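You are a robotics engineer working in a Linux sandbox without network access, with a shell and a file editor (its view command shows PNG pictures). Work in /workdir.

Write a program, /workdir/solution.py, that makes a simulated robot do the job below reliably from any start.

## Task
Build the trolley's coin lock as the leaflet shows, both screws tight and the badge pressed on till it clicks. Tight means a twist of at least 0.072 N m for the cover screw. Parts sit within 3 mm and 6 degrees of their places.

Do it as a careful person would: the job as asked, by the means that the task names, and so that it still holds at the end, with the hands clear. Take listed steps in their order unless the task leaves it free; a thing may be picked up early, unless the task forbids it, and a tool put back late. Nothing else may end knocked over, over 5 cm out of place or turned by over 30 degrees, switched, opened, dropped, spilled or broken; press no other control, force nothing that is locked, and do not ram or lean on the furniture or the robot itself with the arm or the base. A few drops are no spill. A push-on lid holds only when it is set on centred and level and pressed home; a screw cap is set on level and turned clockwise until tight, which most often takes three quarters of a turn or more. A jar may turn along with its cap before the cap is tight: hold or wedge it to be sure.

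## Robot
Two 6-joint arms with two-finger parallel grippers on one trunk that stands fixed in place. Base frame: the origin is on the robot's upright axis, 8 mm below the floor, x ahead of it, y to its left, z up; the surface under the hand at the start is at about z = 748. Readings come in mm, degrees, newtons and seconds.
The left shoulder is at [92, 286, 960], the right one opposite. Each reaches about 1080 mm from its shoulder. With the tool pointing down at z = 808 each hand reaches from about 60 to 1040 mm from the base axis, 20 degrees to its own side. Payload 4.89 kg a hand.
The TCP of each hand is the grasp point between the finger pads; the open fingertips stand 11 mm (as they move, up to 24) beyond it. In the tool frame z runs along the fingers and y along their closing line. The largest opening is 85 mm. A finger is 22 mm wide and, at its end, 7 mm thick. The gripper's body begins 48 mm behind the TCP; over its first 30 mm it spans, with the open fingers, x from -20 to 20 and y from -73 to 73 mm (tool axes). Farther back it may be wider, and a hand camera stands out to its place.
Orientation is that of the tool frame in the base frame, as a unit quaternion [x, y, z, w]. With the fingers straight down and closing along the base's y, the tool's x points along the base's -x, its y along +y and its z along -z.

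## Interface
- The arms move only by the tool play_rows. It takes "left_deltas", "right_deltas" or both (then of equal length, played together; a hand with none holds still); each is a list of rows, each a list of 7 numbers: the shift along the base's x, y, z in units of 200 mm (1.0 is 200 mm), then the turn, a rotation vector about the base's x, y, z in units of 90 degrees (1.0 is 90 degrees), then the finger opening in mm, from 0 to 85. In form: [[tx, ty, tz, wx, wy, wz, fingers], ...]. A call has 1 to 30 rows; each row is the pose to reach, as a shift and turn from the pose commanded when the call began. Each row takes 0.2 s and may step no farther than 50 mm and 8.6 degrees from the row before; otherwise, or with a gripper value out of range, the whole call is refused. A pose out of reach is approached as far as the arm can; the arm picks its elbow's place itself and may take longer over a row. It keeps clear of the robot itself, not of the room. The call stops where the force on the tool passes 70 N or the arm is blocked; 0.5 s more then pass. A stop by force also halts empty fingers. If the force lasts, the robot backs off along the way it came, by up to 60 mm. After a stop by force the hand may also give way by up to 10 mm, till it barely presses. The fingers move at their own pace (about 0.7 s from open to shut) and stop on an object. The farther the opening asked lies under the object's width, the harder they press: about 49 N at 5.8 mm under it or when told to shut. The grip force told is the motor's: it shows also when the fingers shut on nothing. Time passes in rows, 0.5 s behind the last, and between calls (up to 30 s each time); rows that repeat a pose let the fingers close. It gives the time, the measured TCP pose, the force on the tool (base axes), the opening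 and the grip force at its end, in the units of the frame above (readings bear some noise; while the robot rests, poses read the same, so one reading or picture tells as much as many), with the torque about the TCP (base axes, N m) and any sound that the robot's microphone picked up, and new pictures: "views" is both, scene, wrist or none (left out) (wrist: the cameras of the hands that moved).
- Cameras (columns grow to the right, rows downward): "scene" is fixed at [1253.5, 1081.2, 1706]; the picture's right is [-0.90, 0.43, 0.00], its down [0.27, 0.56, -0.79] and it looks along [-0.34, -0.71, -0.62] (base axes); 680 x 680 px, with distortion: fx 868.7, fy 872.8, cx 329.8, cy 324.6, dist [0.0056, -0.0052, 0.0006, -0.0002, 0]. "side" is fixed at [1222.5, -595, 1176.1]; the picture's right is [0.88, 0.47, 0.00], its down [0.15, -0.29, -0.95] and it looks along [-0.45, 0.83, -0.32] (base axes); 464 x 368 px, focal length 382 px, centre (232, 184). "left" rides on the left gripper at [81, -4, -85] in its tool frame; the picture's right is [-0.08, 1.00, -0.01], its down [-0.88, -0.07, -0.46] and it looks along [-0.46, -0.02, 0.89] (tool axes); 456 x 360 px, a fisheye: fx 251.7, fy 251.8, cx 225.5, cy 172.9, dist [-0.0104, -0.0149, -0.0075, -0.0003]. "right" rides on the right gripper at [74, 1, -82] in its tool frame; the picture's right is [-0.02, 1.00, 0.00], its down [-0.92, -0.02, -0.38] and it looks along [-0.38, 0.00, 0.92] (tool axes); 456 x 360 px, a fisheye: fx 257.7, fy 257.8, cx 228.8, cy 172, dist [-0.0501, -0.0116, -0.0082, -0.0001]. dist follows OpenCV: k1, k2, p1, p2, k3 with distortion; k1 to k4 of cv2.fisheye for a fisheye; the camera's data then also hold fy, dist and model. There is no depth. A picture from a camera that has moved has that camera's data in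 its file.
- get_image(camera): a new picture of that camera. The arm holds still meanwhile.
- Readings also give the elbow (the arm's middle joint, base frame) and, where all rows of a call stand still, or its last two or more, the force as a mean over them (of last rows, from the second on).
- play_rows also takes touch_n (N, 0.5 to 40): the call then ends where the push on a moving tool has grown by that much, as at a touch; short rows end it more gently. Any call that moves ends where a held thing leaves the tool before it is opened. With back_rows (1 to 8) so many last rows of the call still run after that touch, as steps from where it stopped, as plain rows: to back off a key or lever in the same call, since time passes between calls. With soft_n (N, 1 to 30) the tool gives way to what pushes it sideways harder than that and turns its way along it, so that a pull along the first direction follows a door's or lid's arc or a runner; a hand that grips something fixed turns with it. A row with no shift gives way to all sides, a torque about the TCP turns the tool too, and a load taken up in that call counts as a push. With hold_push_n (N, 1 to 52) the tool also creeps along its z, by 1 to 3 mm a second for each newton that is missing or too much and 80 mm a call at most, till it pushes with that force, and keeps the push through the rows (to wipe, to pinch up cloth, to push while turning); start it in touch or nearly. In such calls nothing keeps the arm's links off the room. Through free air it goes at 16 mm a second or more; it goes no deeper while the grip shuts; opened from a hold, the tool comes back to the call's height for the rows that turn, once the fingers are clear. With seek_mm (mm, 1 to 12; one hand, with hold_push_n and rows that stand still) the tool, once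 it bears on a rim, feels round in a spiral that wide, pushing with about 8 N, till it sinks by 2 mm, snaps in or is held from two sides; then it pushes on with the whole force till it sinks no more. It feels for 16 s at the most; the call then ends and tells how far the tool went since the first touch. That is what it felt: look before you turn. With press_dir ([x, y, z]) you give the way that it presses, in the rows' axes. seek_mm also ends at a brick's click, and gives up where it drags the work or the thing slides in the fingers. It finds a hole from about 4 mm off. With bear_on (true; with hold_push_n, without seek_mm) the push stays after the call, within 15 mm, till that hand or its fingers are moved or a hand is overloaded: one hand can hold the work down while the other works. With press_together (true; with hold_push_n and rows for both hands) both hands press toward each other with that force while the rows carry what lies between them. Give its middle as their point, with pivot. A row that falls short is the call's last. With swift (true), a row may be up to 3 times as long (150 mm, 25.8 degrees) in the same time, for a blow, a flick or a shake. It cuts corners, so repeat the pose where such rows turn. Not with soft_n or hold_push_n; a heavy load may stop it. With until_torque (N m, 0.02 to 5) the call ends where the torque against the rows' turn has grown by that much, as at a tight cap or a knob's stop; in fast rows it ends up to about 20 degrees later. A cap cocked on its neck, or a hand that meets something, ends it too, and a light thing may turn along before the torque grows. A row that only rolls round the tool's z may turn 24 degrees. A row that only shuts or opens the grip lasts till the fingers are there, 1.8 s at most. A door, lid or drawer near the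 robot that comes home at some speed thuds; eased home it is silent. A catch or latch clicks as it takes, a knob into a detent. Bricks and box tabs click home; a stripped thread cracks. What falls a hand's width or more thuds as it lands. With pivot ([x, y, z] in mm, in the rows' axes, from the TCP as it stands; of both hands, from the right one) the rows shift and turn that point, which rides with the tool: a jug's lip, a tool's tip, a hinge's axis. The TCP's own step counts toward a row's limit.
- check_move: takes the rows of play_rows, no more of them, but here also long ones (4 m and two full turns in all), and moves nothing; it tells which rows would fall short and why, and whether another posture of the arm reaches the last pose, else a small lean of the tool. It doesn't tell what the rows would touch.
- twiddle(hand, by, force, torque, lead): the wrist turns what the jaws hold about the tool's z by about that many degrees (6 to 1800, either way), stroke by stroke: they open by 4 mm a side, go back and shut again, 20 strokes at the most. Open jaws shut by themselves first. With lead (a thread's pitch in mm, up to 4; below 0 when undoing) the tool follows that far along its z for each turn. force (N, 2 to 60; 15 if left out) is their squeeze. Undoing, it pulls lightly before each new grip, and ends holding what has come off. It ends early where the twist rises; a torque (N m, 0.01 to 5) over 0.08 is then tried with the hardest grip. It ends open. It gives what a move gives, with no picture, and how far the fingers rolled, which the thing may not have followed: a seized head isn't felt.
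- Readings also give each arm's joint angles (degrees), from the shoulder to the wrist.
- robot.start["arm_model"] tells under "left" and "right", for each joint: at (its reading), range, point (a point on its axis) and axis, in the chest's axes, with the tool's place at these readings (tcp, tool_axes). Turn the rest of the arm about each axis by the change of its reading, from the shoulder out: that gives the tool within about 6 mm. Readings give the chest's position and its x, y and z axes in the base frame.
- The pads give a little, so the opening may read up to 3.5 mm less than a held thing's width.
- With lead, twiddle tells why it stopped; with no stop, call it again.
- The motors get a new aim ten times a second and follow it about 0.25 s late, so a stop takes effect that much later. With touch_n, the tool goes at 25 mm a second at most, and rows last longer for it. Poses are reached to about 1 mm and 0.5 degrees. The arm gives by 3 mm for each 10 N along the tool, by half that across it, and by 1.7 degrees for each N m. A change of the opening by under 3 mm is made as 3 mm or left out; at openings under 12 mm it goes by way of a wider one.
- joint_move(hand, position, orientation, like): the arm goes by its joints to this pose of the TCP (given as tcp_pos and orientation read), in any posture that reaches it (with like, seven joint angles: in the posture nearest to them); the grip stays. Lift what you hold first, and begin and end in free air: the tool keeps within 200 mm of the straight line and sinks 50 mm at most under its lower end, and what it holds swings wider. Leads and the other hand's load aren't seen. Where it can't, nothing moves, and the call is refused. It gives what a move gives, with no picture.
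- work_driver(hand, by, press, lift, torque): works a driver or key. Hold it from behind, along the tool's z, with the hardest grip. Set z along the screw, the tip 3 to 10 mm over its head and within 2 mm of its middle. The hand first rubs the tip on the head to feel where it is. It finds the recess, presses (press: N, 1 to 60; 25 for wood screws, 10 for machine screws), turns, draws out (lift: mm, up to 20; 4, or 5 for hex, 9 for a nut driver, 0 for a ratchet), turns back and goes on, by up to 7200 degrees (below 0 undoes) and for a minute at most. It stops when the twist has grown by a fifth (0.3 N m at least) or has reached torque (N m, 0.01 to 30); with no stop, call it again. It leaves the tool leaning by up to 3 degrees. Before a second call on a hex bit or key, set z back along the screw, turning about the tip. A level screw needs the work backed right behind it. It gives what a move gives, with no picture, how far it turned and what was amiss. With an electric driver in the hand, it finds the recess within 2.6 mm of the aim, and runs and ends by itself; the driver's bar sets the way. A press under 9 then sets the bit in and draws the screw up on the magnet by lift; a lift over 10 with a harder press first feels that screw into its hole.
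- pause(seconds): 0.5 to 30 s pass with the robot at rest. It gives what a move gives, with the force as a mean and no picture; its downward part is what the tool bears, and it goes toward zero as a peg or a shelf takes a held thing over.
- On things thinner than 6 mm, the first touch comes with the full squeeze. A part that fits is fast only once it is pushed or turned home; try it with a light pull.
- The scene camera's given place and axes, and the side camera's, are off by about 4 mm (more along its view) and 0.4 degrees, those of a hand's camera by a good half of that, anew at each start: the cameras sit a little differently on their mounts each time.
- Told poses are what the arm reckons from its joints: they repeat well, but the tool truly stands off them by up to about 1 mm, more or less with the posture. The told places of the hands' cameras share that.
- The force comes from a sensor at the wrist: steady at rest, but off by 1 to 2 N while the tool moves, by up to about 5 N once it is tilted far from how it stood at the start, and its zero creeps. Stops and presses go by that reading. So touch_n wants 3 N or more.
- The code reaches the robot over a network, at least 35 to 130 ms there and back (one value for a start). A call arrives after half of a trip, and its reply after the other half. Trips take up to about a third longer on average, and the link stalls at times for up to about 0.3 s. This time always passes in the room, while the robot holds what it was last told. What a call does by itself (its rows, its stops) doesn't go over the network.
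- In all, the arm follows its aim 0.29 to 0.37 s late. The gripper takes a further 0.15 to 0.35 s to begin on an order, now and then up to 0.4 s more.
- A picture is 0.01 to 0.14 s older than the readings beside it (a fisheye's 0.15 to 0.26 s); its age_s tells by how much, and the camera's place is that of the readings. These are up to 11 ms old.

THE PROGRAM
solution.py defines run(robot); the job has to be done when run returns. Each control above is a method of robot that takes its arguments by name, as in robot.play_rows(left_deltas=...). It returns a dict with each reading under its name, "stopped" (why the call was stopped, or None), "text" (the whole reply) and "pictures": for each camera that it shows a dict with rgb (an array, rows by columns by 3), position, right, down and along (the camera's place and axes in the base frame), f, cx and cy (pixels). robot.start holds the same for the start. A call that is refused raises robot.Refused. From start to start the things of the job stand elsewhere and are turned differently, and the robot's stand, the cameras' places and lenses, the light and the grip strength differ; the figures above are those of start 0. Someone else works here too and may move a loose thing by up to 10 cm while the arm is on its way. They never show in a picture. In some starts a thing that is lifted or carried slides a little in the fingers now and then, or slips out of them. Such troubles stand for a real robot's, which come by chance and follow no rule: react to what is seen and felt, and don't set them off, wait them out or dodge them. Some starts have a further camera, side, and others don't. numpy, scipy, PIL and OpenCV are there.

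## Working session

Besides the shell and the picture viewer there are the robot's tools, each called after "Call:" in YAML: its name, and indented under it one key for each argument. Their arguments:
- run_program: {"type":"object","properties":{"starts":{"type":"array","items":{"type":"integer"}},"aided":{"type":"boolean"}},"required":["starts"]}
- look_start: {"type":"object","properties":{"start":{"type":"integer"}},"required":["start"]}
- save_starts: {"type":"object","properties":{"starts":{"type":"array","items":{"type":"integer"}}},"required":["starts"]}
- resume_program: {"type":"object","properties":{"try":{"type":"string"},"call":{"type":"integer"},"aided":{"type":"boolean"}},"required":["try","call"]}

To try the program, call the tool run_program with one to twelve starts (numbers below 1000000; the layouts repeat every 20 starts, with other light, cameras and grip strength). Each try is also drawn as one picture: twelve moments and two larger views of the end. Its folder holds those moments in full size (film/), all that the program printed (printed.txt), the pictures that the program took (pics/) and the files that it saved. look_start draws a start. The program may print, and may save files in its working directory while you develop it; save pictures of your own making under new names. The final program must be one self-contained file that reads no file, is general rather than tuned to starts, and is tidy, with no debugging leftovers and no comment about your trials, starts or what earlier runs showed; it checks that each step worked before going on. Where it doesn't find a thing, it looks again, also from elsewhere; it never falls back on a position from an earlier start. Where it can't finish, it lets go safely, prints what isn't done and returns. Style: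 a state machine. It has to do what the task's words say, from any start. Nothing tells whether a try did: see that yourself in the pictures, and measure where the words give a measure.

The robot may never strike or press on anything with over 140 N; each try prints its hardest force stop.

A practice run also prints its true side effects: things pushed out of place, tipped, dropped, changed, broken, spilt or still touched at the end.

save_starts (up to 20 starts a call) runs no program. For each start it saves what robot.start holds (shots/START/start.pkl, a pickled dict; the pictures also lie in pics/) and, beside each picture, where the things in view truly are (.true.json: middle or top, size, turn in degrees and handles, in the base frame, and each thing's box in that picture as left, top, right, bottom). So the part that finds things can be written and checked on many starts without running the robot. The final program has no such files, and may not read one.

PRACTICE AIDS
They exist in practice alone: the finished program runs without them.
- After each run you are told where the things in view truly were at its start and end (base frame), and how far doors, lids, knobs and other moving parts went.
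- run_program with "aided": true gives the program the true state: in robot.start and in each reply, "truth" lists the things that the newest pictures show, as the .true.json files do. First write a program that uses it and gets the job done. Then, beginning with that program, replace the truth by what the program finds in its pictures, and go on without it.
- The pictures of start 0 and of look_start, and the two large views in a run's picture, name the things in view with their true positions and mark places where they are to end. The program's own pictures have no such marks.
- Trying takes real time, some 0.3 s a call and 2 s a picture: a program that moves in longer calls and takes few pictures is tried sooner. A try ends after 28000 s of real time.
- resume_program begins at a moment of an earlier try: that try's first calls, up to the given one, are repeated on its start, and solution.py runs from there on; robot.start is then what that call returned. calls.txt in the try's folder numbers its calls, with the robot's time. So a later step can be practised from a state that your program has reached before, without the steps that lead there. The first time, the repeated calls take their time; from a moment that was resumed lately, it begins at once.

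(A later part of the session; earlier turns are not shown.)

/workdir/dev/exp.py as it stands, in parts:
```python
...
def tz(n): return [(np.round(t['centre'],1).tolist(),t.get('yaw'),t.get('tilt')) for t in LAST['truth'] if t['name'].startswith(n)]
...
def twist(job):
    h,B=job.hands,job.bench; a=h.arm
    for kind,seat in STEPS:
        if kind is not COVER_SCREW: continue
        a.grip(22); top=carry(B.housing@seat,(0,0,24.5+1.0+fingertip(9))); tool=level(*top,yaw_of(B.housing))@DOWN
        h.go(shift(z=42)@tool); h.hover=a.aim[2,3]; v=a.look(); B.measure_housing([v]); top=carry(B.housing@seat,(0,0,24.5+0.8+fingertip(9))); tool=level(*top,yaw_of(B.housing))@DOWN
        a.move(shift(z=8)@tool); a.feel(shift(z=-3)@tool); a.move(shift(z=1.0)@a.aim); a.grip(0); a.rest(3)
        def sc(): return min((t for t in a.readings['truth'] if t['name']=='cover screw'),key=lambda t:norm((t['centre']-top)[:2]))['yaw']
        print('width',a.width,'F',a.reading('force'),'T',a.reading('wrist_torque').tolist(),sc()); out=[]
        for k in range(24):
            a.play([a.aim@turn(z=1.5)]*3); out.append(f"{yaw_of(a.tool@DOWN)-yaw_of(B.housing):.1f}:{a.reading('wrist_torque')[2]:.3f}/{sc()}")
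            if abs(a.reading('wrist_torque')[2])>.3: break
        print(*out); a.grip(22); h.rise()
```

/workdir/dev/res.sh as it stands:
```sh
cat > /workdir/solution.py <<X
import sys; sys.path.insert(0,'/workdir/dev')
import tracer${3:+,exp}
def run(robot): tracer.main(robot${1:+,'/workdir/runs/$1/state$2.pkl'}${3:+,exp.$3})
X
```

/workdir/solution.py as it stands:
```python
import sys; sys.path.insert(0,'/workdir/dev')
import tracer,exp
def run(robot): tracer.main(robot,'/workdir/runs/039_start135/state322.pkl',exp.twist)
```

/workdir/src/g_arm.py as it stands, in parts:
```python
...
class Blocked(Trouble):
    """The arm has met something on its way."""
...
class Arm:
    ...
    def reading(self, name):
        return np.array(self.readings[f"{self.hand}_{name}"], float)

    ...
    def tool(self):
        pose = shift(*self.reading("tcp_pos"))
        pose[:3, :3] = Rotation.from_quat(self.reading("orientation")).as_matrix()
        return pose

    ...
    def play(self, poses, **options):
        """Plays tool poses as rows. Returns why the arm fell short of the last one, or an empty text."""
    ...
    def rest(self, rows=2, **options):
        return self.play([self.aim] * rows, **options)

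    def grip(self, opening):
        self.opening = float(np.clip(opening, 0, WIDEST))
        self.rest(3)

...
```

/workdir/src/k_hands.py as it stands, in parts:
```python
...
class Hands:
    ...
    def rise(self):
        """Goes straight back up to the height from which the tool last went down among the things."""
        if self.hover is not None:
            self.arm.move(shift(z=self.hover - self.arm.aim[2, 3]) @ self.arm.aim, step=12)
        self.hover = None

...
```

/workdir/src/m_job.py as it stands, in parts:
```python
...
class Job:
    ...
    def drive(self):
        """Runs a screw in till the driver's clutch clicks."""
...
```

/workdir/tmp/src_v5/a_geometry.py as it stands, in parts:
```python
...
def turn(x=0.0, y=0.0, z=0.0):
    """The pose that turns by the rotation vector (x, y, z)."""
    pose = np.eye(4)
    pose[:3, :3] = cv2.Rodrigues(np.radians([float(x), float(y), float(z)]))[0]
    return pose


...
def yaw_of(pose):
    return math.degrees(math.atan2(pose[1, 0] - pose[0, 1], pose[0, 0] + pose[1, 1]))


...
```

```bash
cd /workdir && grep -n "heard" runs/040_start135/trace.txt; cat tmp/o1 tmp/o2 | cut -c1-200; cat >> dev/exp.py <<'E'

def clutch(job):
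    h,B=job.hands,job.bench; a=h.arm; old=Arm.call
    def rd(): return f"{a.reading('wrist_torque')@a.tool[:3,2]:.2f}/{a.reading('force')[2]:.0f}"
    def call(s,c,**k):
        if c!='work_driver': return old(s,c,**k)
        print('before',*[(old(s,'pause',seconds=.5),rd())[1] for _ in range(4)])
        r=old(s,c,**k); print('after',rd(),r,s.sounds,tz('cover screw'),tz('electric cross screwdriver shaft')); s.aim=s.tool; out=[]
        print(' pause',*[(old(s,'pause',seconds=.5),rd())[1] for _ in range(3)])
        for f in(6,10,10,14,14,18):
            s.sounds=''; s.rest(6,hold_push_n=f,bear_on=True); print(' ',f,rd(),*[(old(s,'pause',seconds=.5),rd())[1] for _ in range(3)],s.sounds)
        s.sounds='click'; return r
    Arm.call=call
    job.drive(); job.drive()
E
sh dev/res.sh 039_start135 300 clutch
```

```text
40 anc:R46/18>18 sli:L56/30>30 cov:L54/24>24 drv ('l', 0, [0, 0]) 23s
42 drv ('l', 0, [0, 0]) 11s
44 cov:L42/0>0 bad:L146/54>54 drv ('l', 27, [2, 4]) 22s
46 sli:R88/36>36 dra:L65/36>36 drv ('l', 0, [0, 0]) 18s
48 pla:L37/24>24 drv ('l', 0, [0, 0]) 14s
50 sli:R27/18>18 drv ('l', 21, [1, 3]) 15s
52 anc:L30/0>0 dra:R208/48>48,R27/15>15 cov:L46/18>18 drv ('l', 0, [0, 0]) 24s
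54 anc:R43/30>30 paw:R29/12>12 dra:R20/0>0 cov:L35/0>0 drv ('l', 0, [0, 0]) 27s
56 drv ('l', 33, [3, 5]) 12s
58 paw:L37/18>18 cov:L78/18>18 drv ('l', 0, [0, 0]) 21s
41 anc:R92/42>42 paw:R23/6>6 paw:R9/0>0 pla:R16/0>0 drv ('l', 0, [0, 0]) 22s
43 anc:R31/18>18 paw:R20/0>0 dra:R129/54>54 drv ('l', 0, [0, 0]) 22s
45 cov:L58/18>18 drv ('l', 0, [0, 0]) 18s
47 paw:R7/0>0 cov:L45/6>6 bad:L94/42>42,L13/3>3 drv ('l', 16, [0, 2]) 27s
49 drv ('l', 0, [0, 0]) 12s
51 paw:L40/18>18 dra:R44/24>24 drv ('l', 0, [0, 0]) 17s
53 bad:L52/12>12 drv ('l', 0, [0, 0]) 16s
55 anc:L53/30>30 drv ('l', 29, [2, 4]) 15s
57 bad:R38/24>24 drv ('l', 29, [2, 4]) 17s
59 paw:L100/48>48,L12/3>3 bad:R69/30>30 drv ('l', 40, [4, 6]) 18s
```

Call:
resume_program:
  try: "039_start135"
  call: 300
  aided: true

```text
start 135: the program ran to its end; ended at 840 s after 76 calls; force stops 0; side effects: lock tools power is still touched; picture: runs/041_start135/film.png
truly, at the start (base frame, mm): coin drawer middle [872.0, -172.0, 754.0], turned 66.0 degrees; locking slide middle [846.0, -368.0, 754.0], turned 68.0 degrees; chain anchor middle [807.0, 119.0, 754.0], turned 180.0 degrees; pawl buffer middle [903.0, 109.0, 758.0], turned 82.0 degrees; pawl middle [935.0, -287.0, 752.0], turned 39.0 degrees; pawl buffer middle [909.0, 154.0, 758.0], turned 82.0 degrees; pawl middle [782.0, -262.0, 752.0], turned 84.0 degrees; guide plate middle [700.0, -359.0, 752.0], turned 80.0 degrees; lock cover middle [684.0, 135.0, 761.0], turned 68.0 degrees; cover screw middle [891.0, 20.0, 766.0], turned 82.0 degrees; cover screw middle [897.0, 65.0, 766.0], turned 82.0 degrees; coin badge middle [718.0, -254.0, 752.0], turned -43.0 degrees; electric cross screwdriver middle [771.0, 246.0, 906.0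], turned 82.0 degrees; way bar (green end pushed in: it drives in; red: o middle [776.0, 245.0, 855.0], slid to 5.0 (shut -5.0, open 5.0); cross screwdriver middle [780.0, 330.0, 848.0], turned 82.0 degrees; electric cross screwdriver shaft middle [770.0, 246.0, 802.0], turned to 0.0 degrees (shut 0.0, open 360.0)
truly, at the end (base frame, mm): coin drawer middle [810.0, -80.0, 809.0], turned 82.0 degrees; locking slide middle [756.0, -72.0, 809.0], turned -98.0 degrees; chain anchor middle [712.0, -67.0, 809.0], turned 82.0 degrees; pawl middle [752.0, -84.0, 812.0], turned 82.0 degrees; pawl buffer middle [746.0, -50.0, 810.0], turned 143.0 degrees; pawl middle [755.0, -60.0, 812.0], turned 82.0 degrees; guide plate middle [754.0, -73.0, 822.0], turned 82.0 degrees; lock cover middle [767.0, -74.0, 821.0], turned 83.0 degrees; cover screw middle [782.0, -96.0, 819.0], turned -15.0 degrees; cover screw middle [787.0, -57.0, 819.0], turned -123.0 degrees; coin badge middle [718.0, -254.0, 752.0], turned -43.0 degrees; electric cross screwdriver middle [773.0, -88.0, 1009.0], turned 92.0 degrees; way bar (green end pushed in: it drives in; red: o middle [781.0, -91.0, 959.0], slid to 5.0 (shut -5.0, open 5.0); electric cross screwdriver shaft middle [779.0, -94.0, 905.0], turned to -3891.7 degrees (shut 0.0, open 360.0); leaflet middle [550.0, -166.0, 890.0], turned 80.0 degrees; stock carton middle [421.0, -520.0, 799.0], turned 82.0 degrees
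truly, parts that move: way bar (green end pushed in: it drives in; red: o slides from -5 (shut) to 5 (open) mm: 5 at the start, 5 to 5 on the way, 5 at the end; electric cross screwdriver shaft turns from 0 (shut) to 360 (open) degrees: 0 at the start, -3891.8 to 0 on the way, -3891.7 at the end
before -0.00/-3 0.01/-3 0.00/-3 -0.01/-3
after -0.08/-5 the twist has grown click [([782.0, -96.0, 823.0], 83.0, 0), ([787.0, -57.0, 819.0], -121.0, 0)] [([786.0, -55.0, 881.0], None, None)]
 pause -0.08/-6 -0.06/-5 -0.04/-5
  6 -0.07/3 -0.53/3 -0.33/3 -0.22/3 click
  10 -0.21/7 -0.18/6 -0.18/7 -0.18/7 
  10 -0.17/7 -0.18/7 -0.18/7 -0.17/7 
  14 -0.08/10 -0.08/10 -0.07/10 -0.08/11 
  14 -0.08/10 -0.07/10 -0.09/10 -0.08/10 
  18 -0.08/14 -0.07/14 -0.07/14 -0.08/14 
before -0.01/-3 -0.00/-3 -0.01/-3 -0.00/-3
after -0.10/-6 the twist has grown click [([782.0, -96.0, 819.0], -13.0, 0), ([787.0, -57.0, 819.0], -123.0, 0)] [([779.0, -94.0, 881.0], None, None)]
 pause -0.07/-6 -0.03/-4 -0.00/-4
  6 -0.13/3 -0.13/3 -0.51/4 -0.33/3 click
  10 -0.22/8 -0.20/6 -0.21/6 -0.19/6 
  10 -0.18/8 -0.18/6 -0.17/6 -0.17/6 
  14 -0.17/10 -0.17/9 -0.16/10 -0.16/10 
  14 -0.12/11 -0.13/11 -0.14/11 -0.13/11 
  18 -0.13/14 -0.11/14 -0.13/14 -0.13/14
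```

```bash
cd /workdir
grep -v "^\.  #\|miss" runs/040_start135/trace.txt | head; python - <<'E'
s=open('/workdir/dev/exp.py').read()
a=s.index("        for k in range(24):\n            a.play([a.aim@turn(z=1.5)]*3)"); b=s.index("        print(*out); a.grip(22); h.rise()")
s=s[:a]+'''        for thr in (.072,.072,.072,.072,.09,.09,.11,.11,.14,.14,.18,.22,.072,.09,.11):
            a.call('pause',seconds=3); t0=a.reading('wrist_torque')[2]; r=a.play([a.aim@turn(z=.7*k) for k in range(1,8)],until_torque=thr)
            out.append(f"\\n {thr} from {t0:.2f} {'STOP' if r else 'free'} tool {yaw_of(a.tool@DOWN)-yaw_of(B.housing):.1f} end {a.reading('wrist_torque')[2]:.2f} screw {sc()}")
'''+s[b:]
open('/workdir/dev/exp.py','w').write(s)
E
sh dev/res.sh 039_start135 322 twist
```

```text
END calls 390 pics 2 t 897 real 782
```

Call:
resume_program:
  try: "039_start135"
  call: 322
  aided: true

```text
start 135: the program ran to its end; ended at 981 s after 80 calls; force stops 0; side effects: none; picture: runs/042_start135/film.png
truly, at the start (base frame, mm): coin drawer middle [872.0, -172.0, 754.0], turned 66.0 degrees; locking slide middle [846.0, -368.0, 754.0], turned 68.0 degrees; chain anchor middle [807.0, 119.0, 754.0], turned 180.0 degrees; pawl buffer middle [903.0, 109.0, 758.0], turned 82.0 degrees; pawl middle [935.0, -287.0, 752.0], turned 39.0 degrees; pawl buffer middle [909.0, 154.0, 758.0], turned 82.0 degrees; pawl middle [782.0, -262.0, 752.0], turned 84.0 degrees; guide plate middle [700.0, -359.0, 752.0], turned 80.0 degrees; lock cover middle [684.0, 135.0, 761.0], turned 68.0 degrees; cover screw middle [891.0, 20.0, 766.0], turned 82.0 degrees; cover screw middle [897.0, 65.0, 766.0], turned 82.0 degrees; coin badge middle [718.0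, -254.0, 752.0], turned -43.0 degrees; electric cross screwdriver middle [771.0, 246.0, 906.0], turned 82.0 degrees; way bar (green end pushed in: it drives in; red: o middle [776.0, 245.0, 855.0], slid to 5.0 (shut -5.0, open 5.0); cross screwdriver middle [780.0, 330.0, 848.0], turned 82.0 degrees; electric cross screwdriver shaft middle [770.0, 246.0, 802.0], turned to 0.0 degrees (shut 0.0, open 360.0)
truly, at the end (base frame, mm): coin drawer middle [810.0, -80.0, 809.0], turned 82.0 degrees; chain anchor middle [712.0, -67.0, 809.0], turned 82.0 degrees; lock cover middle [767.0, -74.0, 821.0], turned 82.0 degrees; cover screw middle [782.0, -96.0, 819.0], turned -37.0 degrees; cover screw middle [787.0, -57.0, 819.0], turned -122.0 degrees; coin badge middle [718.0, -254.0, 752.0], turned -43.0 degrees; leaflet middle [550.0, -166.0, 890.0], turned 80.0 degrees; electric cross screwdriver middle [767.0, 247.0, 906.0], turned 82.0 degrees; way bar (green end pushed in: it drives in; red: o middle [773.0, 246.0, 855.0], slid to 5.0 (shut -5.0, open 5.0); electric cross screwdriver shaft middle [770.0, 246.0, 802.0], turned to -3889.6 degrees (shut 0.0, open 360.0); stock carton middle [421.0, -520.0, 799.0], turned 82.0 degrees; cross screwdriver middle [780.0, 330.0, 848.0], turned 82.0 degrees
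truly, parts that move: way bar (green end pushed in: it drives in; red: o slides from -5 (shut) to 5 (open) mm: 5 at the start, 5 to 5 on the way, 5 at the end; electric cross screwdriver shaft turns from 0 (shut) to 360 (open) degrees: 0 at the start, -3889.6 to 0 on the way, -3889.6 at the end
width 8.9 F [-0.7 -0.6  4.5] T [-0.05, -0.14, 0.02] -119.0

 0.072 from 0.03 STOP tool -0.7 end -0.12 screw -118.0 
 0.072 from 0.02 STOP tool -0.6 end -0.09 screw -118.0 
 0.072 from 0.01 STOP tool -0.6 end -0.09 screw -118.0 
 0.072 from 0.03 STOP tool -0.6 end -0.10 screw -118.0 
 0.09 from 0.03 STOP tool -0.6 end -0.05 screw -118.0 
 0.09 from 0.03 STOP tool -0.6 end -0.07 screw -118.0 
 0.11 from 0.02 STOP tool -0.7 end -0.08 screw -118.0 
 0.11 from 0.04 STOP tool -0.6 end -0.10 screw -118.0 
 0.14 from 0.02 STOP tool -0.6 end -0.07 screw -118.0 
 0.14 from 0.04 STOP tool -0.6 end -0.08 screw -118.0 
 0.18 from 0.02 STOP tool -0.7 end -0.11 screw -118.0 
 0.22 from 0.02 free tool -5.1 end 0.19 screw -118.0 
 0.072 from 0.05 STOP tool -5.6 end -0.03 screw -118.0 
 0.09 from 0.04 STOP tool -5.9 end -0.05 screw -118.0 
 0.11 from 0.04 free tool -10.4 end 0.03 screw -123.0
width 8.9 F [ 0.9 -2.6  4.8] T [0.05, -0.06, -0.01] -12.0

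 0.072 from -0.01 STOP tool -0.4 end -0.04 screw -12.0 
 0.072 from -0.02 STOP tool -0.9 end -0.03 screw -13.0 
 0.072 from 0.00 STOP tool -1.2 end -0.04 screw -13.0 
 0.072 from -0.01 STOP tool -1.6 end -0.04 screw -13.0 
 0.09 from -0.02 STOP tool -2.4 end -0.04 screw -14.0 
 0.09 from -0.01 STOP tool -3.0 end -0.04 screw -15.0 
 0.11 from -0.01 STOP tool -3.7 end -0.05 screw -15.0 
 0.11 from 0.00 STOP tool -4.3 end -0.04 screw -16.0 
 0.14 from -0.01 free tool -8.8 end 0.04 screw -20.0 
 0.14 from 0.00 free tool -13.8 end 0.04 screw -25.0 
 0.18 from -0.01 free tool -18.5 end 0.04 screw -30.0 
 0.22 from -0.01 free tool -23.6 end 0.03 screw -35.0 
 0.072 from -0.02 STOP tool -24.1 end -0.03 screw -35.0 
 0.09 from -0.01 STOP tool -24.7 end -0.06 screw -35.0 
 0.11 from -0.01 STOP tool -26.7 end -0.05 screw -37.0
```

```bash
cd /workdir
sh dev/res.sh; rm -rf runs/039_start13[04678] runs/039_start14[02]
```

```text
(no output)
```

Call:
run_program:
  starts: [130,134,136,137,138,140,142,143,144,145,146,147]
  aided: true

```text
start 130: the program ran to its end; ended at 829 s after 352 calls; force stops 0; side effects: none; picture: runs/043_start130/film.png
truly, at the start (base frame, mm): coin drawer middle [878.0, -229.0, 747.0], turned 61.0 degrees; locking slide middle [982.0, -228.0, 747.0], turned 51.0 degrees; chain anchor middle [808.0, -374.0, 747.0], turned 71.0 degrees; pawl buffer middle [903.0, 129.0, 750.0], turned 83.0 degrees; pawl middle [781.0, -239.0, 745.0], turned 89.0 degrees; pawl buffer middle [908.0, 173.0, 750.0], turned 83.0 degrees; pawl middle [784.0, -301.0, 745.0], turned 91.0 degrees; guide plate middle [953.0, 275.0, 744.0], turned 91.0 degrees; lock cover middle [687.0, 157.0, 753.0], turned 93.0 degrees; cover screw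 middle [892.0, 39.0, 759.0], turned 83.0 degrees; cover screw middle [897.0, 84.0, 759.0], turned 83.0 degrees; coin badge middle [724.0, -423.0, 745.0], turned 8.0 degrees; electric cross screwdriver middle [769.0, 263.0, 898.0], turned 83.0 degrees; way bar (green end pushed in: it drives in; red: o middle [773.0, 262.0, 848.0], slid to 5.0 (shut -5.0, open 5.0); cross screwdriver middle [776.0, 347.0, 840.0], turned 83.0 degrees; electric cross screwdriver shaft middle [768.0, 263.0, 794.0], turned to 0.0 degrees (shut 0.0, open 360.0)
truly, at the end (base frame, mm): coin drawer middle [813.0, -62.0, 802.0], turned 82.0 degrees; locking slide middle [758.0, -56.0, 802.0], turned 83.0 degrees; chain anchor middle [714.0, -51.0, 802.0], turned 83.0 degrees; pawl middle [754.0, -68.0, 805.0], turned 83.0 degrees; pawl middle [757.0, -43.0, 805.0], turned 83.0 degrees; guide plate middle [756.0, -56.0, 815.0], turned 84.0 degrees; lock cover middle [771.0, -57.0, 813.0], turned 83.0 degrees; cover screw middle [785.0, -79.0, 811.0], turned -30.0 degrees; cover screw middle [789.0, -39.0, 811.0], turned -46.0 degrees; coin badge middle [745.0, -54.0, 829.0], turned 83.0 degrees; stock carton middle [488.0, -496.0, 794.0], turned 72.0 degrees; stock carton middle [611.0, 476.0, 779.0], turned 91.0 degrees; electric cross screwdriver middle [770.0, 263.0, 898.0], turned 83.0 degrees; cross screwdriver middle [776.0, 347.0, 840.0], turned 83.0 degrees
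truly, parts that move: way bar (green end pushed in: it drives in; red: o slides from -5 (shut) to 5 (open) mm: 5 at the start, 5 to 5 on the way, 5 at the end; electric cross screwdriver shaft turns from 0 (shut) to 360 (open) degrees: 0 at the start, -3907.3 to 0 on the way, -3907.3 at the end
Trouble: the coin drawer wasn't gripped

start 134: the program ran to its end; ended at 941 s after 417 calls; force stops 0; side effects: none; picture: runs/043_start134/film.png
truly, at the start (base frame, mm): coin drawer middle [778.0, -83.0, 750.0], turned 92.0 degrees; locking slide middle [889.0, 65.0, 750.0], turned -119.0 degrees; chain anchor middle [1012.0, -121.0, 750.0], turned 132.0 degrees; pawl buffer middle [839.0, 348.0, 754.0], turned 98.0 degrees; pawl middle [801.0, -25.0, 748.0], turned -119.0 degrees; pawl buffer middle [833.0, 392.0, 754.0], turned 98.0 degrees; pawl middle [889.0, 2.0, 748.0], turned 76.0 degrees; guide plate middle [820.0, -172.0, 748.0], turned 101.0 degrees; lock cover middle [654.0, 318.0, 756.0], turned 75.0 degrees; cover screw middle [852.0, 259.0, 762.0], turned 98.0 degrees; cover screw middle [846.0, 303.0, 762.0], turned 98.0 degrees; coin badge middle [778.0, 391.0, 748.0], turned 90.0 degrees; electric cross screwdriver middle [675.0, 443.0, 902.0], turned 98.0 degrees; way bar (green end pushed in: it drives in; red: o middle [680.0, 443.0, 851.0], slid to 5.0 (shut -5.0, open 5.0); cross screwdriver middle [660.0, 526.0, 844.0], turned 98.0 degrees; leaflet middle [611.0, 22.0, 878.0], turned 94.0 degrees
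truly, at the end (base frame, mm): coin drawer middle [803.0, 140.0, 805.0], turned 98.0 degrees; locking slide middle [748.0, 133.0, 805.0], turned -82.0 degrees; chain anchor middle [704.0, 126.0, 805.0], turned 99.0 degrees; pawl middle [744.0, 144.0, 808.0], turned 100.0 degrees; pawl middle [748.0, 120.0, 808.0], turned 98.0 degrees; guide plate middle [745.0, 132.0, 818.0], turned 98.0 degrees; lock cover middle [760.0, 134.0, 816.0], turned 98.0 degrees; cover screw middle [773.0, 156.0, 814.0], turned -8.0 degrees; cover screw middle [779.0, 117.0, 814.0], turned -22.0 degrees; coin badge middle [734.0, 130.0, 833.0], turned 98.0 degrees; electric cross screwdriver middle [677.0, 441.0, 902.0], turned 99.0 degrees; cross screwdriver middle [660.0, 526.0, 844.0], turned 98.0 degrees; way bar (green end pushed in: it drives in; red: o middle [680.0, 442.0, 851.0], slid to 5.0 (shut -5.0, open 5.0); stock carton middle [588.0, -386.0, 799.0], turned 134.0 degrees; electric cross screwdriver shaft middle [674.0, 442.0, 798.0], turned to -3809.0 degrees (shut 0.0, open 360.0); stock carton middle [462.0, 608.0, 784.0], turned 75.0 degrees
truly, parts that move: way bar (green end pushed in: it drives in; red: o slides from -5 (shut) to 5 (open) mm: 5 at the start, 5 to 5 on the way, 5 at the end; electric cross screwdriver shaft turns from 0 (shut) to 360 (open) degrees: 0 at the start, -3809 to 0 on the way, -3809 at the end

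start 136: the program ran to its end; ended at 792 s after 342 calls; force stops 0; side effects: none; picture: runs/043_start136/film.png
truly, at the start (base frame, mm): coin drawer middle [907.0, -189.0, 750.0], turned 98.0 degrees; locking slide middle [803.0, -317.0, 750.0], turned 84.0 degrees; chain anchor middle [825.0, -398.0, 750.0], turned 67.0 degrees; pawl buffer middle [919.0, 116.0, 754.0], turned 82.0 degrees; pawl middle [738.0, -212.0, 748.0], turned 45.0 degrees; pawl buffer middle [925.0, 161.0, 754.0], turned 82.0 degrees; pawl middle [714.0, -250.0, 748.0], turned 116.0 degrees; guide plate middle [746.0, -354.0, 748.0], turned 51.0 degrees; lock cover middle [688.0, 140.0, 757.0], turned 62.0 degrees; cover screw middle [906.0, 27.0, 762.0], turned 82.0 degrees; cover screw middle [912.0, 72.0, 762.0], turned 82.0 degrees; coin badge middle [864.0, 165.0, 748.0], turned 72.0 degrees; electric cross screwdriver middle [789.0, 254.0, 902.0], turned 82.0 degrees; way bar (green end pushed in: it drives in; red: o middle [793.0, 254.0, 851.0], slid to 5.0 (shut -5.0, open 5.0); cross screwdriver middle [799.0, 339.0, 844.0], turned 82.0 degrees; electric cross screwdriver shaft middle [788.0, 255.0, 798.0], turned to 0.0 degrees (shut 0.0, open 360.0)
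truly, at the end (base frame, mm): coin drawer middle [824.0, -72.0, 805.0], turned 82.0 degrees; locking slide middle [768.0, -63.0, 805.0], turned 81.0 degrees; chain anchor middle [725.0, -57.0, 805.0], turned 82.0 degrees; pawl middle [765.0, -76.0, 808.0], turned 82.0 degrees; pawl middle [769.0, -51.0, 808.0], turned 82.0 degrees; guide plate middle [767.0, -64.0, 818.0], turned 82.0 degrees; lock cover middle [781.0, -65.0, 817.0], turned 82.0 degrees; cover screw middle [800.0, -48.0, 815.0], turned -11.0 degrees; cover screw middle [795.0, -88.0, 815.0], turned -103.0 degrees; coin badge middle [755.0, -61.0, 833.0], turned 81.0 degrees; stock carton middle [470.0, -533.0, 801.0], turned 77.0 degrees; leaflet middle [518.0, -223.0, 866.0], turned 80.0 degrees; stock carton middle [631.0, 465.0, 783.0], turned 73.0 degrees; electric cross screwdriver middle [790.0, 253.0, 902.0], turned 81.0 degrees; cross screwdriver middle [799.0, 339.0, 844.0], turned 82.0 degrees
truly, parts that move: way bar (green end pushed in: it drives in; red: o slides from -5 (shut) to 5 (open) mm: 5 at the start, 5 to 5 on the way, 5 at the end; electric cross screwdriver shaft turns from 0 (shut) to 360 (open) degrees: 0 at the start, -3799.9 to 0 on the way, -3799.9 at the end

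start 137: the program ran to its end; ended at 838 s after 363 calls; force stops 0; side effects: none; picture: runs/043_start137/film.png
truly, at the start (base frame, mm): coin drawer middle [882.0, -286.0, 756.0], turned 106.0 degrees; locking slide middle [934.0, -401.0, 756.0], turned 63.0 degrees; chain anchor middle [938.0, 283.0, 756.0], turned -137.0 degrees; pawl buffer middle [914.0, 139.0, 760.0], turned 84.0 degrees; pawl middle [766.0, -214.0, 754.0], turned 72.0 degrees; pawl buffer middle [919.0, 183.0, 760.0], turned 84.0 degrees; pawl middle [797.0, -310.0, 754.0], turned 80.0 degrees; guide plate middle [688.0, -380.0, 754.0], turned 107.0 degrees; lock cover middle [785.0, 168.0, 762.0], turned 121.0 degrees; cover screw middle [905.0, 49.0, 768.0], turned 84.0 degrees; cover screw middle [909.0, 94.0, 768.0], turned 84.0 degrees; coin badge middle [988.0, -247.0, 754.0], turned -56.0 degrees; stock carton middle [614.0, 481.0, 790.0], turned 28.0 degrees; leaflet middle [548.0, -56.0, 887.0], turned 77.0 degrees; stock carton middle [499.0, -503.0, 806.0], turned 121.0 degrees
truly, at the end (base frame, mm): coin drawer middle [827.0, -53.0, 811.0], turned 83.0 degrees; locking slide middle [772.0, -47.0, 811.0], turned -96.0 degrees; chain anchor middle [728.0, -43.0, 811.0], turned 84.0 degrees; pawl middle [771.0, -35.0, 814.0], turned 84.0 degrees; pawl middle [769.0, -60.0, 814.0], turned 84.0 degrees; guide plate middle [770.0, -48.0, 824.0], turned 84.0 degrees; lock cover middle [784.0, -49.0, 822.0], turned 84.0 degrees; cover screw middle [799.0, -71.0, 821.0], turned -16.0 degrees; cover screw middle [803.0, -31.0, 821.0], turned -119.0 degrees; coin badge middle [758.0, -46.0, 839.0], turned 84.0 degrees; stock carton middle [499.0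, -503.0, 806.0], turned 121.0 degrees; stock carton middle [614.0, 481.0, 790.0], turned 28.0 degrees; electric cross screwdriver middle [779.0, 268.0, 908.0], turned 84.0 degrees; cross screwdriver middle [784.0, 356.0, 850.0], turned 84.0 degrees
truly, parts that move: way bar (green end pushed in: it drives in; red: o slides from -5 (shut) to 5 (open) mm: 5 at the start, 5 to 5 on the way, 5 at the end; electric cross screwdriver shaft turns from 0 (shut) to 360 (open) degrees: 0 at the start, -3892.6 to 0 on the way, -3892.6 at the end

start 138: the program ran to its end; ended at 865 s after 375 calls; force stops 0; side effects: none; picture: runs/043_start138/film.png
truly, at the start (base frame, mm): coin drawer middle [868.0, 13.0, 740.0], turned 110.0 degrees; locking slide middle [896.0, -138.0, 740.0], turned 78.0 degrees; chain anchor middle [849.0, -93.0, 740.0], turned 85.0 degrees; pawl buffer middle [865.0, 302.0, 743.0], turned 94.0 degrees; pawl middle [789.0, 448.0, 738.0], turned -143.0 degrees; pawl buffer middle [862.0, 347.0, 743.0], turned 94.0 degrees; pawl middle [771.0, -150.0, 738.0], turned 104.0 degrees; guide plate middle [681.0, -157.0, 737.0], turned 75.0 degrees; lock cover middle [737.0, 319.0, 746.0], turned 103.0 degrees; cover screw middle [872.0, 213.0, 752.0], turned 94.0 degrees; cover screw middle [869.0, 257.0, 752.0], turned 94.0 degrees; coin badge middle [832.0, -130.0, 738.0], turned -3.0 degrees; electric cross screwdriver middle [708.0, 408.0, 891.0], turned 94.0 degrees; way bar (green end pushed in: it drives in; red: o middle [713.0, 409.0, 841.0], slid to 5.0 (shut -5.0, open 5.0); cross screwdriver middle [699.0, 493.0, 833.0], turned 94.0 degrees; electric cross screwdriver shaft middle [707.0, 408.0, 787.0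], turned to 0.0 degrees (shut 0.0, open 360.0)
truly, at the end (base frame, mm): coin drawer middle [814.0, 98.0, 795.0], turned 94.0 degrees; locking slide middle [758.0, 94.0, 795.0], turned 94.0 degrees; chain anchor middle [715.0, 90.0, 795.0], turned 94.0 degrees; pawl buffer middle [745.0, 114.0, 795.0], turned 169.0 degrees; pawl middle [758.0, 81.0, 798.0], turned 95.0 degrees; pawl buffer middle [748.0, 72.0, 795.0], turned 4.0 degrees; pawl middle [756.0, 106.0, 798.0], turned 94.0 degrees; guide plate middle [757.0, 94.0, 808.0], turned 94.0 degrees; lock cover middle [771.0, 95.0, 806.0], turned 94.0 degrees; cover screw middle [786.0, 116.0, 804.0], turned -11.0 degrees; cover screw middle [789.0, 76.0, 804.0], turned -5.0 degrees; coin badge middle [745.0, 93.0, 822.0], turned 94.0 degrees; electric cross screwdriver middle [708.0, 410.0, 891.0], turned 94.0 degrees; cross screwdriver middle [699.0, 493.0, 833.0], turned 94.0 degrees; stock carton middle [568.0, -424.0, 785.0], turned 71.0 degrees; way bar (green end pushed in: it drives in; red: o middle [713.0, 410.0, 841.0], slid to 5.0 (shut -5.0, open 5.0)
truly, parts that move: way bar (green end pushed in: it drives in; red: o slides from -5 (shut) to 5 (open) mm: 5 at the start, 5 to 5 on the way, 5 at the end; electric cross screwdriver shaft turns from 0 (shut) to 360 (open) degrees: 0 at the start, -3894.8 to 0 on the way, -3894.8 at the end

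start 140: the program ran to its end; ended at 871 s after 389 calls; force stops 0; side effects: none; picture: runs/043_start140/film.png
truly, at the start (base frame, mm): coin drawer middle [959.0, 123.0, 755.0], turned 57.0 degrees; locking slide middle [974.0, 72.0, 755.0], turned 84.0 degrees; chain anchor middle [937.0, -58.0, 755.0], turned 61.0 degrees; pawl buffer middle [827.0, 401.0, 759.0], turned 100.0 degrees; pawl middle [882.0, 110.0, 753.0], turned 105.0 degrees; pawl buffer middle [819.0, 445.0, 759.0], turned 100.0 degrees; pawl middle [724.0, 0.0, 753.0], turned 93.0 degrees; guide plate middle [834.0, -32.0, 753.0], turned 130.0 degrees; lock cover middle [695.0, 397.0, 762.0], turned 112.0 degrees; cover screw middle [844.0, 313.0, 767.0], turned 100.0 degrees; cover screw middle [835.0, 357.0, 767.0], turned 100.0 degrees; coin badge middle [912.0, 429.0, 753.0], turned 130.0 degrees; electric cross screwdriver middle [659.0, 490.0, 907.0], turned 100.0 degrees; leaflet middle [561.0, -4.0, 886.0], turned 105.0 degrees; way bar (green end pushed in: it drives in; red: o middle [664.0, 490.0, 856.0], slid to 5.0 (shut -5.0, open 5.0); cross screwdriver middle [642.0, 573.0, 849.0], turned 100.0 degrees
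truly, at the end (base frame, mm): coin drawer middle [798.0, 192.0, 810.0], turned 100.0 degrees; locking slide middle [744.0, 182.0, 810.0], turned 101.0 degrees; chain anchor middle [700.0, 174.0, 810.0], turned 100.0 degrees; pawl buffer middle [736.0, 159.0, 811.0], turned 175.0 degrees; pawl middle [744.0, 169.0, 813.0], turned 101.0 degrees; pawl buffer middle [728.0, 201.0, 811.0], turned 176.0 degrees; guide plate middle [742.0, 181.0, 823.0], turned 100.0 degrees; lock cover middle [755.0, 184.0, 822.0], turned 101.0 degrees; cover screw middle [768.0, 207.0, 820.0], turned -24.0 degrees; cover screw middle [776.0, 168.0, 820.0], turned -19.0 degrees; coin badge middle [729.0, 179.0, 838.0], turned 101.0 degrees; electric cross screwdriver middle [660.0, 490.0, 907.0], turned 101.0 degrees; cross screwdriver middle [642.0, 573.0, 849.0], turned 100.0 degrees; way bar (green end pushed in: it drives in; red: o middle [665.0, 490.0, 856.0], slid to 5.0 (shut -5.0, open 5.0); stock carton middle [585.0, -382.0, 803.0], turned 100.0 degrees; electric cross screwdriver shaft middle [659.0, 489.0, 803.0], turned to -3895.4 degrees (shut 0.0, open 360.0)
truly, parts that move: way bar (green end pushed in: it drives in; red: o slides from -5 (shut) to 5 (open) mm: 5 at the start, 5 to 5 on the way, 5 at the end; electric cross screwdriver shaft turns from 0 (shut) to 360 (open) degrees: 0 at the start, -3895.4 to 0 on the way, -3895.4 at the end

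start 142: the program ran to its end; ended at 922 s after 397 calls; force stops 0; side effects: none; picture: runs/043_start142/film.png
truly, at the start (base frame, mm): coin drawer middle [884.0, 201.0, 739.0], turned 73.0 degrees; locking slide middle [801.0, -5.0, 739.0], turned -63.0 degrees; chain anchor middle [889.0, -154.0, 739.0], turned 115.0 degrees; pawl buffer middle [799.0, 437.0, 743.0], turned 104.0 degrees; pawl middle [843.0, 100.0, 737.0], turned 122.0 degrees; pawl buffer middle [788.0, 481.0, 743.0], turned 104.0 degrees; pawl middle [728.0, 54.0, 737.0], turned 81.0 degrees; guide plate middle [893.0, -37.0, 737.0], turned 137.0 degrees; lock cover middle [669.0, 400.0, 745.0], turned 114.0 degrees; cover screw middle [820.0, 350.0, 751.0], turned 104.0 degrees; cover screw middle [810.0, 393.0, 751.0], turned 104.0 degrees; coin badge middle [843.0, 515.0, 737.0], turned 69.0 degrees; leaflet middle [527.0, 96.0, 869.0], turned 97.0 degrees; electric cross screwdriver middle [627.0, 516.0, 891.0], turned 104.0 degrees; way bar (green end pushed in: it drives in; red: o middle [631.0, 517.0, 840.0], slid to 5.0 (shut -5.0, open 5.0); cross screwdriver middle [604.0, 598.0, 833.0], turned 104.0 degrees
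truly, at the end (base frame, mm): coin drawer middle [781.0, 227.0, 794.0], turned 104.0 degrees; locking slide middle [727.0, 214.0, 794.0], turned -76.0 degrees; chain anchor middle [685.0, 203.0, 794.0], turned 104.0 degrees; pawl middle [723.0, 225.0, 797.0], turned 104.0 degrees; pawl middle [729.0, 201.0, 797.0], turned 104.0 degrees; guide plate middle [726.0, 213.0, 807.0], turned 104.0 degrees; lock cover middle [739.0, 216.0, 805.0], turned 104.0 degrees; cover screw middle [751.0, 240.0, 804.0], turned -14.0 degrees; cover screw middle [761.0, 201.0, 804.0], turned -18.0 degrees; coin badge middle [714.0, 210.0, 822.0], turned 104.0 degrees; electric cross screwdriver middle [629.0, 515.0, 891.0], turned 104.0 degrees; way bar (green end pushed in: it drives in; red: o middle [632.0, 517.0, 840.0], slid to 5.0 (shut -5.0, open 5.0); cross screwdriver middle [604.0, 598.0, 833.0], turned 104.0 degrees; electric cross screwdriver shaft middle [626.0, 515.0, 787.0], turned to -3894.9 degrees (shut 0.0, open 360.0); stock carton middle [644.0, -315.0, 785.0], turned 142.0 degrees; stock carton middle [404.0, 656.0, 773.0], turned 100.0 degrees
truly, parts that move: way bar (green end pushed in: it drives in; red: o slides from -5 (shut) to 5 (open) mm: 5 at the start, 5 to 5 on the way, 5 at the end; electric cross screwdriver shaft turns from 0 (shut) to 360 (open) degrees: 0 at the start, -3894.9 to 0 on the way, -3894.9 at the end
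Trouble: what the right hand held slipped out

start 143: the program ran to its end; ended at 1033 s after 430 calls; force stops 0; side effects: none; picture: runs/043_start143/film.png
truly, at the start (base frame, mm): coin drawer middle [1004.0, -12.0, 755.0], turned 117.0 degrees; locking slide middle [895.0, -157.0, 755.0], turned 60.0 degrees; chain anchor middle [988.0, -202.0, 755.0], turned 72.0 degrees; pawl buffer middle [892.0, 238.0, 758.0], turned 91.0 degrees; pawl middle [790.0, -108.0, 752.0], turned 105.0 degrees; pawl buffer middle [891.0, 283.0, 758.0], turned 91.0 degrees; pawl middle [861.0, -215.0, 752.0], turned 72.0 degrees; guide plate middle [799.0, -317.0, 752.0], turned 74.0 degrees; lock cover middle [649.0, 248.0, 761.0], turned 96.0 degrees; cover screw middle [894.0, 148.0, 767.0], turned 91.0 degrees; cover screw middle [893.0, 193.0, 767.0], turned 91.0 degrees; coin badge middle [976.0, 346.0, 753.0], turned 70.0 degrees; leaflet middle [594.0, -50.0, 884.0], turned 100.0 degrees; electric cross screwdriver middle [741.0, 352.0, 906.0], turned 91.0 degrees; way bar (green end pushed in: it drives in; red: o middle [746.0, 353.0, 856.0], slid to 5.0 (shut -5.0, open 5.0); stock carton middle [556.0, -428.0, 801.0], turned 37.0 degrees
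truly, at the end (base frame, mm): coin drawer middle [829.0, 36.0, 810.0], turned 91.0 degrees; locking slide middle [774.0, 36.0, 810.0], turned 91.0 degrees; chain anchor middle [730.0, 35.0, 810.0], turned 91.0 degrees; pawl middle [772.0, 23.0, 812.0], turned 91.0 degrees; pawl middle [772.0, 48.0, 812.0], turned 92.0 degrees; guide plate middle [771.0, 36.0, 823.0], turned 91.0 degrees; lock cover middle [785.0, 35.0, 821.0], turned 91.0 degrees; cover screw middle [802.0, 56.0, 819.0], turned -28.0 degrees; cover screw middle [803.0, 16.0, 819.0], turned -16.0 degrees; coin badge middle [759.0, 35.0, 837.0], turned 91.0 degrees; stock carton middle [556.0, -428.0, 801.0], turned 37.0 degrees; electric cross screwdriver middle [742.0, 352.0, 906.0], turned 91.0 degrees; stock carton middle [550.0, 486.0, 786.0], turned 116.0 degrees; cross screwdriver middle [737.0, 437.0, 848.0], turned 91.0 degrees; way bar (green end pushed in: it drives in; red: o middle [746.0, 352.0, 856.0], slid to 5.0 (shut -5.0, open 5.0); electric cross screwdriver shaft middle [740.0, 352.0, 802.0], turned to -3892.6 degrees (shut 0.0, open 360.0)
truly, parts that move: way bar (green end pushed in: it drives in; red: o slides from -5 (shut) to 5 (open) mm: 5 at the start, 5 to 5 on the way, 5 at the end; electric cross screwdriver shaft turns from 0 (shut) to 360 (open) degrees: 0 at the start, -3892.6 to 0 on the way, -3892.6 at the end
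Trouble: the cover screw doesn't sit in its place

start 144: the program ran to its end; ended at 978 s after 414 calls; force stops 0; side effects: none; picture: runs/043_start144/film.png
truly, at the start (base frame, mm): coin drawer middle [767.0, -278.0, 743.0], turned 69.0 degrees; locking slide middle [824.0, -218.0, 743.0], turned 88.0 degrees; chain anchor middle [866.0, -396.0, 743.0], turned 113.0 degrees; pawl buffer middle [922.0, 145.0, 747.0], turned 84.0 degrees; pawl middle [770.0, -235.0, 741.0], turned 71.0 degrees; pawl buffer middle [927.0, 189.0, 747.0], turned 84.0 degrees; pawl middle [889.0, -172.0, 741.0], turned 114.0 degrees; guide plate middle [862.0, -300.0, 741.0], turned 130.0 degrees; lock cover middle [747.0, 190.0, 749.0], turned 51.0 degrees; cover screw middle [912.0, 55.0, 755.0], turned 84.0 degrees; cover screw middle [917.0, 100.0, 755.0], turned 84.0 degrees; coin badge middle [1022.0, 232.0, 741.0], turned 85.0 degrees; electric cross screwdriver middle [787.0, 278.0, 895.0], turned 84.0 degrees; leaflet middle [584.0, -163.0, 862.0], turned 85.0 degrees; way bar (green end pushed in: it drives in; red: o middle [792.0, 277.0, 844.0], slid to 5.0 (shut -5.0, open 5.0); cross screwdriver middle [795.0, 363.0, 837.0], turned 84.0 degrees
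truly, at the end (base frame, mm): coin drawer middle [834.0, -47.0, 798.0], turned 83.0 degrees; locking slide middle [778.0, -40.0, 798.0], turned -96.0 degrees; chain anchor middle [735.0, -36.0, 798.0], turned 84.0 degrees; pawl middle [776.0, -53.0, 801.0], turned 83.0 degrees; pawl middle [778.0, -28.0, 801.0], turned 84.0 degrees; guide plate middle [776.0, -40.0, 811.0], turned 84.0 degrees; lock cover middle [791.0, -42.0, 809.0], turned 84.0 degrees; cover screw middle [810.0, -24.0, 808.0], turned -17.0 degrees; cover screw middle [805.0, -64.0, 808.0], turned -91.0 degrees; coin badge middle [765.0, -40.0, 826.0], turned 84.0 degrees; stock carton middle [500.0, -533.0, 791.0], turned 82.0 degrees; stock carton middle [582.0, 483.0, 779.0], turned 99.0 degrees; electric cross screwdriver middle [788.0, 277.0, 895.0], turned 84.0 degrees; cross screwdriver middle [795.0, 363.0, 837.0], turned 84.0 degrees; leaflet middle [584.0, -163.0, 862.0], turned 85.0 degrees
truly, parts that move: way bar (green end pushed in: it drives in; red: o slides from -5 (shut) to 5 (open) mm: 5 at the start, 5 to 5 on the way, 5 at the end; electric cross screwdriver shaft turns from 0 (shut) to 360 (open) degrees: 0 at the start, -3877.3 to 0 on the way, -3877.3 at the end
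Trouble: the lock cover wasn't gripped

start 145: the program ran to its end; ended at 847 s after 350 calls; force stops 0; side effects: none; picture: runs/043_start145/film.png
truly, at the start (base frame, mm): coin drawer middle [871.0, -27.0, 752.0], turned 51.0 degrees; locking slide middle [662.0, -147.0, 752.0], turned -112.0 degrees; chain anchor middle [827.0, 471.0, 752.0], turned -156.0 degrees; pawl buffer middle [834.0, 369.0, 756.0], turned 99.0 degrees; pawl middle [796.0, -17.0, 750.0], turned 56.0 degrees; pawl buffer middle [827.0, 414.0, 756.0], turned 99.0 degrees; pawl middle [850.0, 59.0, 750.0], turned -71.0 degrees; guide plate middle [912.0, -224.0, 750.0], turned 79.0 degrees; lock cover middle [718.0, 354.0, 759.0], turned 102.0 degrees; cover screw middle [848.0, 281.0, 765.0], turned 99.0 degrees; cover screw middle [841.0, 325.0, 765.0], turned 99.0 degrees; coin badge middle [771.0, -88.0, 750.0], turned -174.0 degrees; electric cross screwdriver middle [668.0, 461.0, 904.0], turned 99.0 degrees; way bar (green end pushed in: it drives in; red: o middle [672.0, 462.0, 853.0], slid to 5.0 (shut -5.0, open 5.0); cross screwdriver middle [652.0, 545.0, 846.0], turned 99.0 degrees; electric cross screwdriver shaft middle [667.0, 461.0, 800.0], turned to 0.0 degrees (shut 0.0, open 360.0)
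truly, at the end (base frame, mm): coin drawer middle [801.0, 162.0, 807.0], turned 99.0 degrees; locking slide middle [746.0, 152.0, 807.0], turned 99.0 degrees; chain anchor middle [702.0, 145.0, 807.0], turned 99.0 degrees; pawl middle [742.0, 164.0, 810.0], turned 100.0 degrees; pawl middle [746.0, 140.0, 810.0], turned 99.0 degrees; guide plate middle [744.0, 152.0, 820.0], turned 99.0 degrees; lock cover middle [758.0, 154.0, 819.0], turned 99.0 degrees; cover screw middle [771.0, 177.0, 817.0], turned -19.0 degrees; cover screw middle [778.0, 137.0, 817.0], turned -22.0 degrees; coin badge middle [732.0, 150.0, 835.0], turned 99.0 degrees; electric cross screwdriver middle [670.0, 459.0, 904.0], turned 100.0 degrees; cross screwdriver middle [652.0, 545.0, 846.0], turned 99.0 degrees; way bar (green end pushed in: it drives in; red: o middle [673.0, 461.0, 853.0], slid to 5.0 (shut -5.0, open 5.0); stock carton middle [623.0, -366.0, 802.0], turned 146.0 degrees; electric cross screwdriver shaft middle [667.0, 461.0, 800.0], turned to -3898.8 degrees (shut 0.0, open 360.0); stock carton middle [442.0, 604.0, 783.0], turned 76.0 degrees
truly, parts that move: way bar (green end pushed in: it drives in; red: o slides from -5 (shut) to 5 (open) mm: 5 at the start, 5 to 5 on the way, 5 at the end; electric cross screwdriver shaft turns from 0 (shut) to 360 (open) degrees: 0 at the start, -3898.9 to 0 on the way, -3898.8 at the end

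start 146: the program ran to its end; ended at 906 s after 387 calls; force stops 0; side effects: none; picture: runs/043_start146/film.png
truly, at the start (base frame, mm): coin drawer middle [976.0, -20.0, 752.0], turned 100.0 degrees; locking slide middle [988.0, -81.0, 752.0], turned 95.0 degrees; chain anchor middle [889.0, -151.0, 752.0], turned 101.0 degrees; pawl buffer middle [883.0, 292.0, 755.0], turned 93.0 degrees; pawl middle [792.0, -95.0, 749.0], turned 114.0 degrees; pawl buffer middle [881.0, 337.0, 755.0], turned 93.0 degrees; pawl middle [886.0, -192.0, 749.0], turned 89.0 degrees; guide plate middle [818.0, -187.0, 749.0], turned 115.0 degrees; lock cover middle [642.0, 224.0, 758.0], turned 114.0 degrees; cover screw middle [889.0, 202.0, 764.0], turned 93.0 degrees; cover screw middle [886.0, 247.0, 764.0], turned 93.0 degrees; coin badge middle [870.0, 390.0, 750.0], turned 74.0 degrees; electric cross screwdriver middle [728.0, 401.0, 903.0], turned 93.0 degrees; leaflet middle [598.0, -66.0, 873.0], turned 106.0 degrees; stock carton middle [567.0, -445.0, 798.0], turned 84.0 degrees; way bar (green end pushed in: it drives in; red: o middle [733.0, 401.0, 853.0], slid to 5.0 (shut -5.0, open 5.0)
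truly, at the end (base frame, mm): coin drawer middle [828.0, 89.0, 807.0], turned 93.0 degrees; locking slide middle [773.0, 85.0, 807.0], turned 93.0 degrees; chain anchor middle [729.0, 83.0, 807.0], turned 94.0 degrees; pawl buffer middle [762.0, 63.0, 807.0], turned 168.0 degrees; pawl middle [770.0, 98.0, 809.0], turned 93.0 degrees; pawl buffer middle [759.0, 106.0, 807.0], turned 169.0 degrees; pawl middle [772.0, 73.0, 809.0], turned 93.0 degrees; guide plate middle [771.0, 86.0, 820.0], turned 93.0 degrees; lock cover middle [785.0, 87.0, 818.0], turned 93.0 degrees; cover screw middle [801.0, 107.0, 816.0], turned -29.0 degrees; cover screw middle [803.0, 67.0, 816.0], turned -26.0 degrees; coin badge middle [759.0, 85.0, 834.0], turned 93.0 degrees; electric cross screwdriver middle [729.0, 403.0, 903.0], turned 93.0 degrees; stock carton middle [567.0, -445.0, 798.0], turned 84.0 degrees; cross screwdriver middle [721.0, 486.0, 845.0], turned 93.0 degrees; stock carton middle [490.0, 555.0, 786.0], turned 98.0 degrees
truly, parts that move: way bar (green end pushed in: it drives in; red: o slides from -5 (shut) to 5 (open) mm: 5 at the start, 5 to 5 on the way, 5 at the end; electric cross screwdriver shaft turns from 0 (shut) to 360 (open) degrees: 0 at the start, -3902.9 to 0 on the way, -3902.9 at the end
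Trouble: the guide plate wasn't gripped

start 147: the program ran to its end; ended at 895 s after 381 calls; force stops 0; side effects: none; picture: runs/043_start147/film.png
truly, at the start (base frame, mm): coin drawer middle [726.0, -245.0, 738.0], turned 89.0 degrees; locking slide middle [799.0, -302.0, 738.0], turned 92.0 degrees; chain anchor middle [950.0, -333.0, 738.0], turned 67.0 degrees; pawl buffer middle [896.0, 143.0, 741.0], turned 85.0 degrees; pawl middle [817.0, -180.0, 736.0], turned 98.0 degrees; pawl buffer middle [899.0, 188.0, 741.0], turned 85.0 degrees; pawl middle [748.0, -191.0, 736.0], turned 109.0 degrees; guide plate middle [753.0, -377.0, 735.0], turned 75.0 degrees; lock cover middle [731.0, 169.0, 744.0], turned 77.0 degrees; cover screw middle [888.0, 53.0, 750.0], turned 85.0 degrees; cover screw middle [892.0, 98.0, 750.0], turned 85.0 degrees; coin badge middle [1021.0, 196.0, 736.0], turned 95.0 degrees; leaflet middle [521.0, -91.0, 866.0], turned 85.0 degrees; electric cross screwdriver middle [757.0, 272.0, 889.0], turned 85.0 degrees; way bar (green end pushed in: it drives in; red: o middle [761.0, 272.0, 839.0], slid to 5.0 (shut -5.0, open 5.0); cross screwdriver middle [761.0, 357.0, 831.0], turned 85.0 degrees
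truly, at the end (base frame, mm): coin drawer middle [813.0, -51.0, 793.0], turned 86.0 degrees; locking slide middle [758.0, -46.0, 793.0], turned -95.0 degrees; chain anchor middle [713.0, -43.0, 793.0], turned 85.0 degrees; pawl middle [757.0, -34.0, 796.0], turned 85.0 degrees; pawl middle [755.0, -59.0, 796.0], turned 86.0 degrees; guide plate middle [756.0, -47.0, 806.0], turned 86.0 degrees; lock cover middle [770.0, -47.0, 804.0], turned 85.0 degrees; cover screw middle [785.0, -69.0, 802.0], turned -12.0 degrees; cover screw middle [788.0, -29.0, 802.0], turned -38.0 degrees; coin badge middle [744.0, -45.0, 821.0], turned 85.0 degrees; stock carton middle [448.0, -551.0, 784.0], turned 90.0 degrees; stock carton middle [570.0, 484.0, 769.0], turned 60.0 degrees; electric cross screwdriver middle [757.0, 272.0, 889.0], turned 86.0 degrees; cross screwdriver middle [761.0, 357.0, 831.0], turned 85.0 degrees; way bar (green end pushed in: it drives in; red: o middle [762.0, 272.0, 839.0], slid to 5.0 (shut -5.0, open 5.0)
truly, parts that move: way bar (green end pushed in: it drives in; red: o slides from -5 (shut) to 5 (open) mm: 5 at the start, 5 to 5 on the way, 5 at the end; electric cross screwdriver shaft turns from 0 (shut) to 360 (open) degrees: 0 at the start, -3889 to 0 on the way, -3889 at the end
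```

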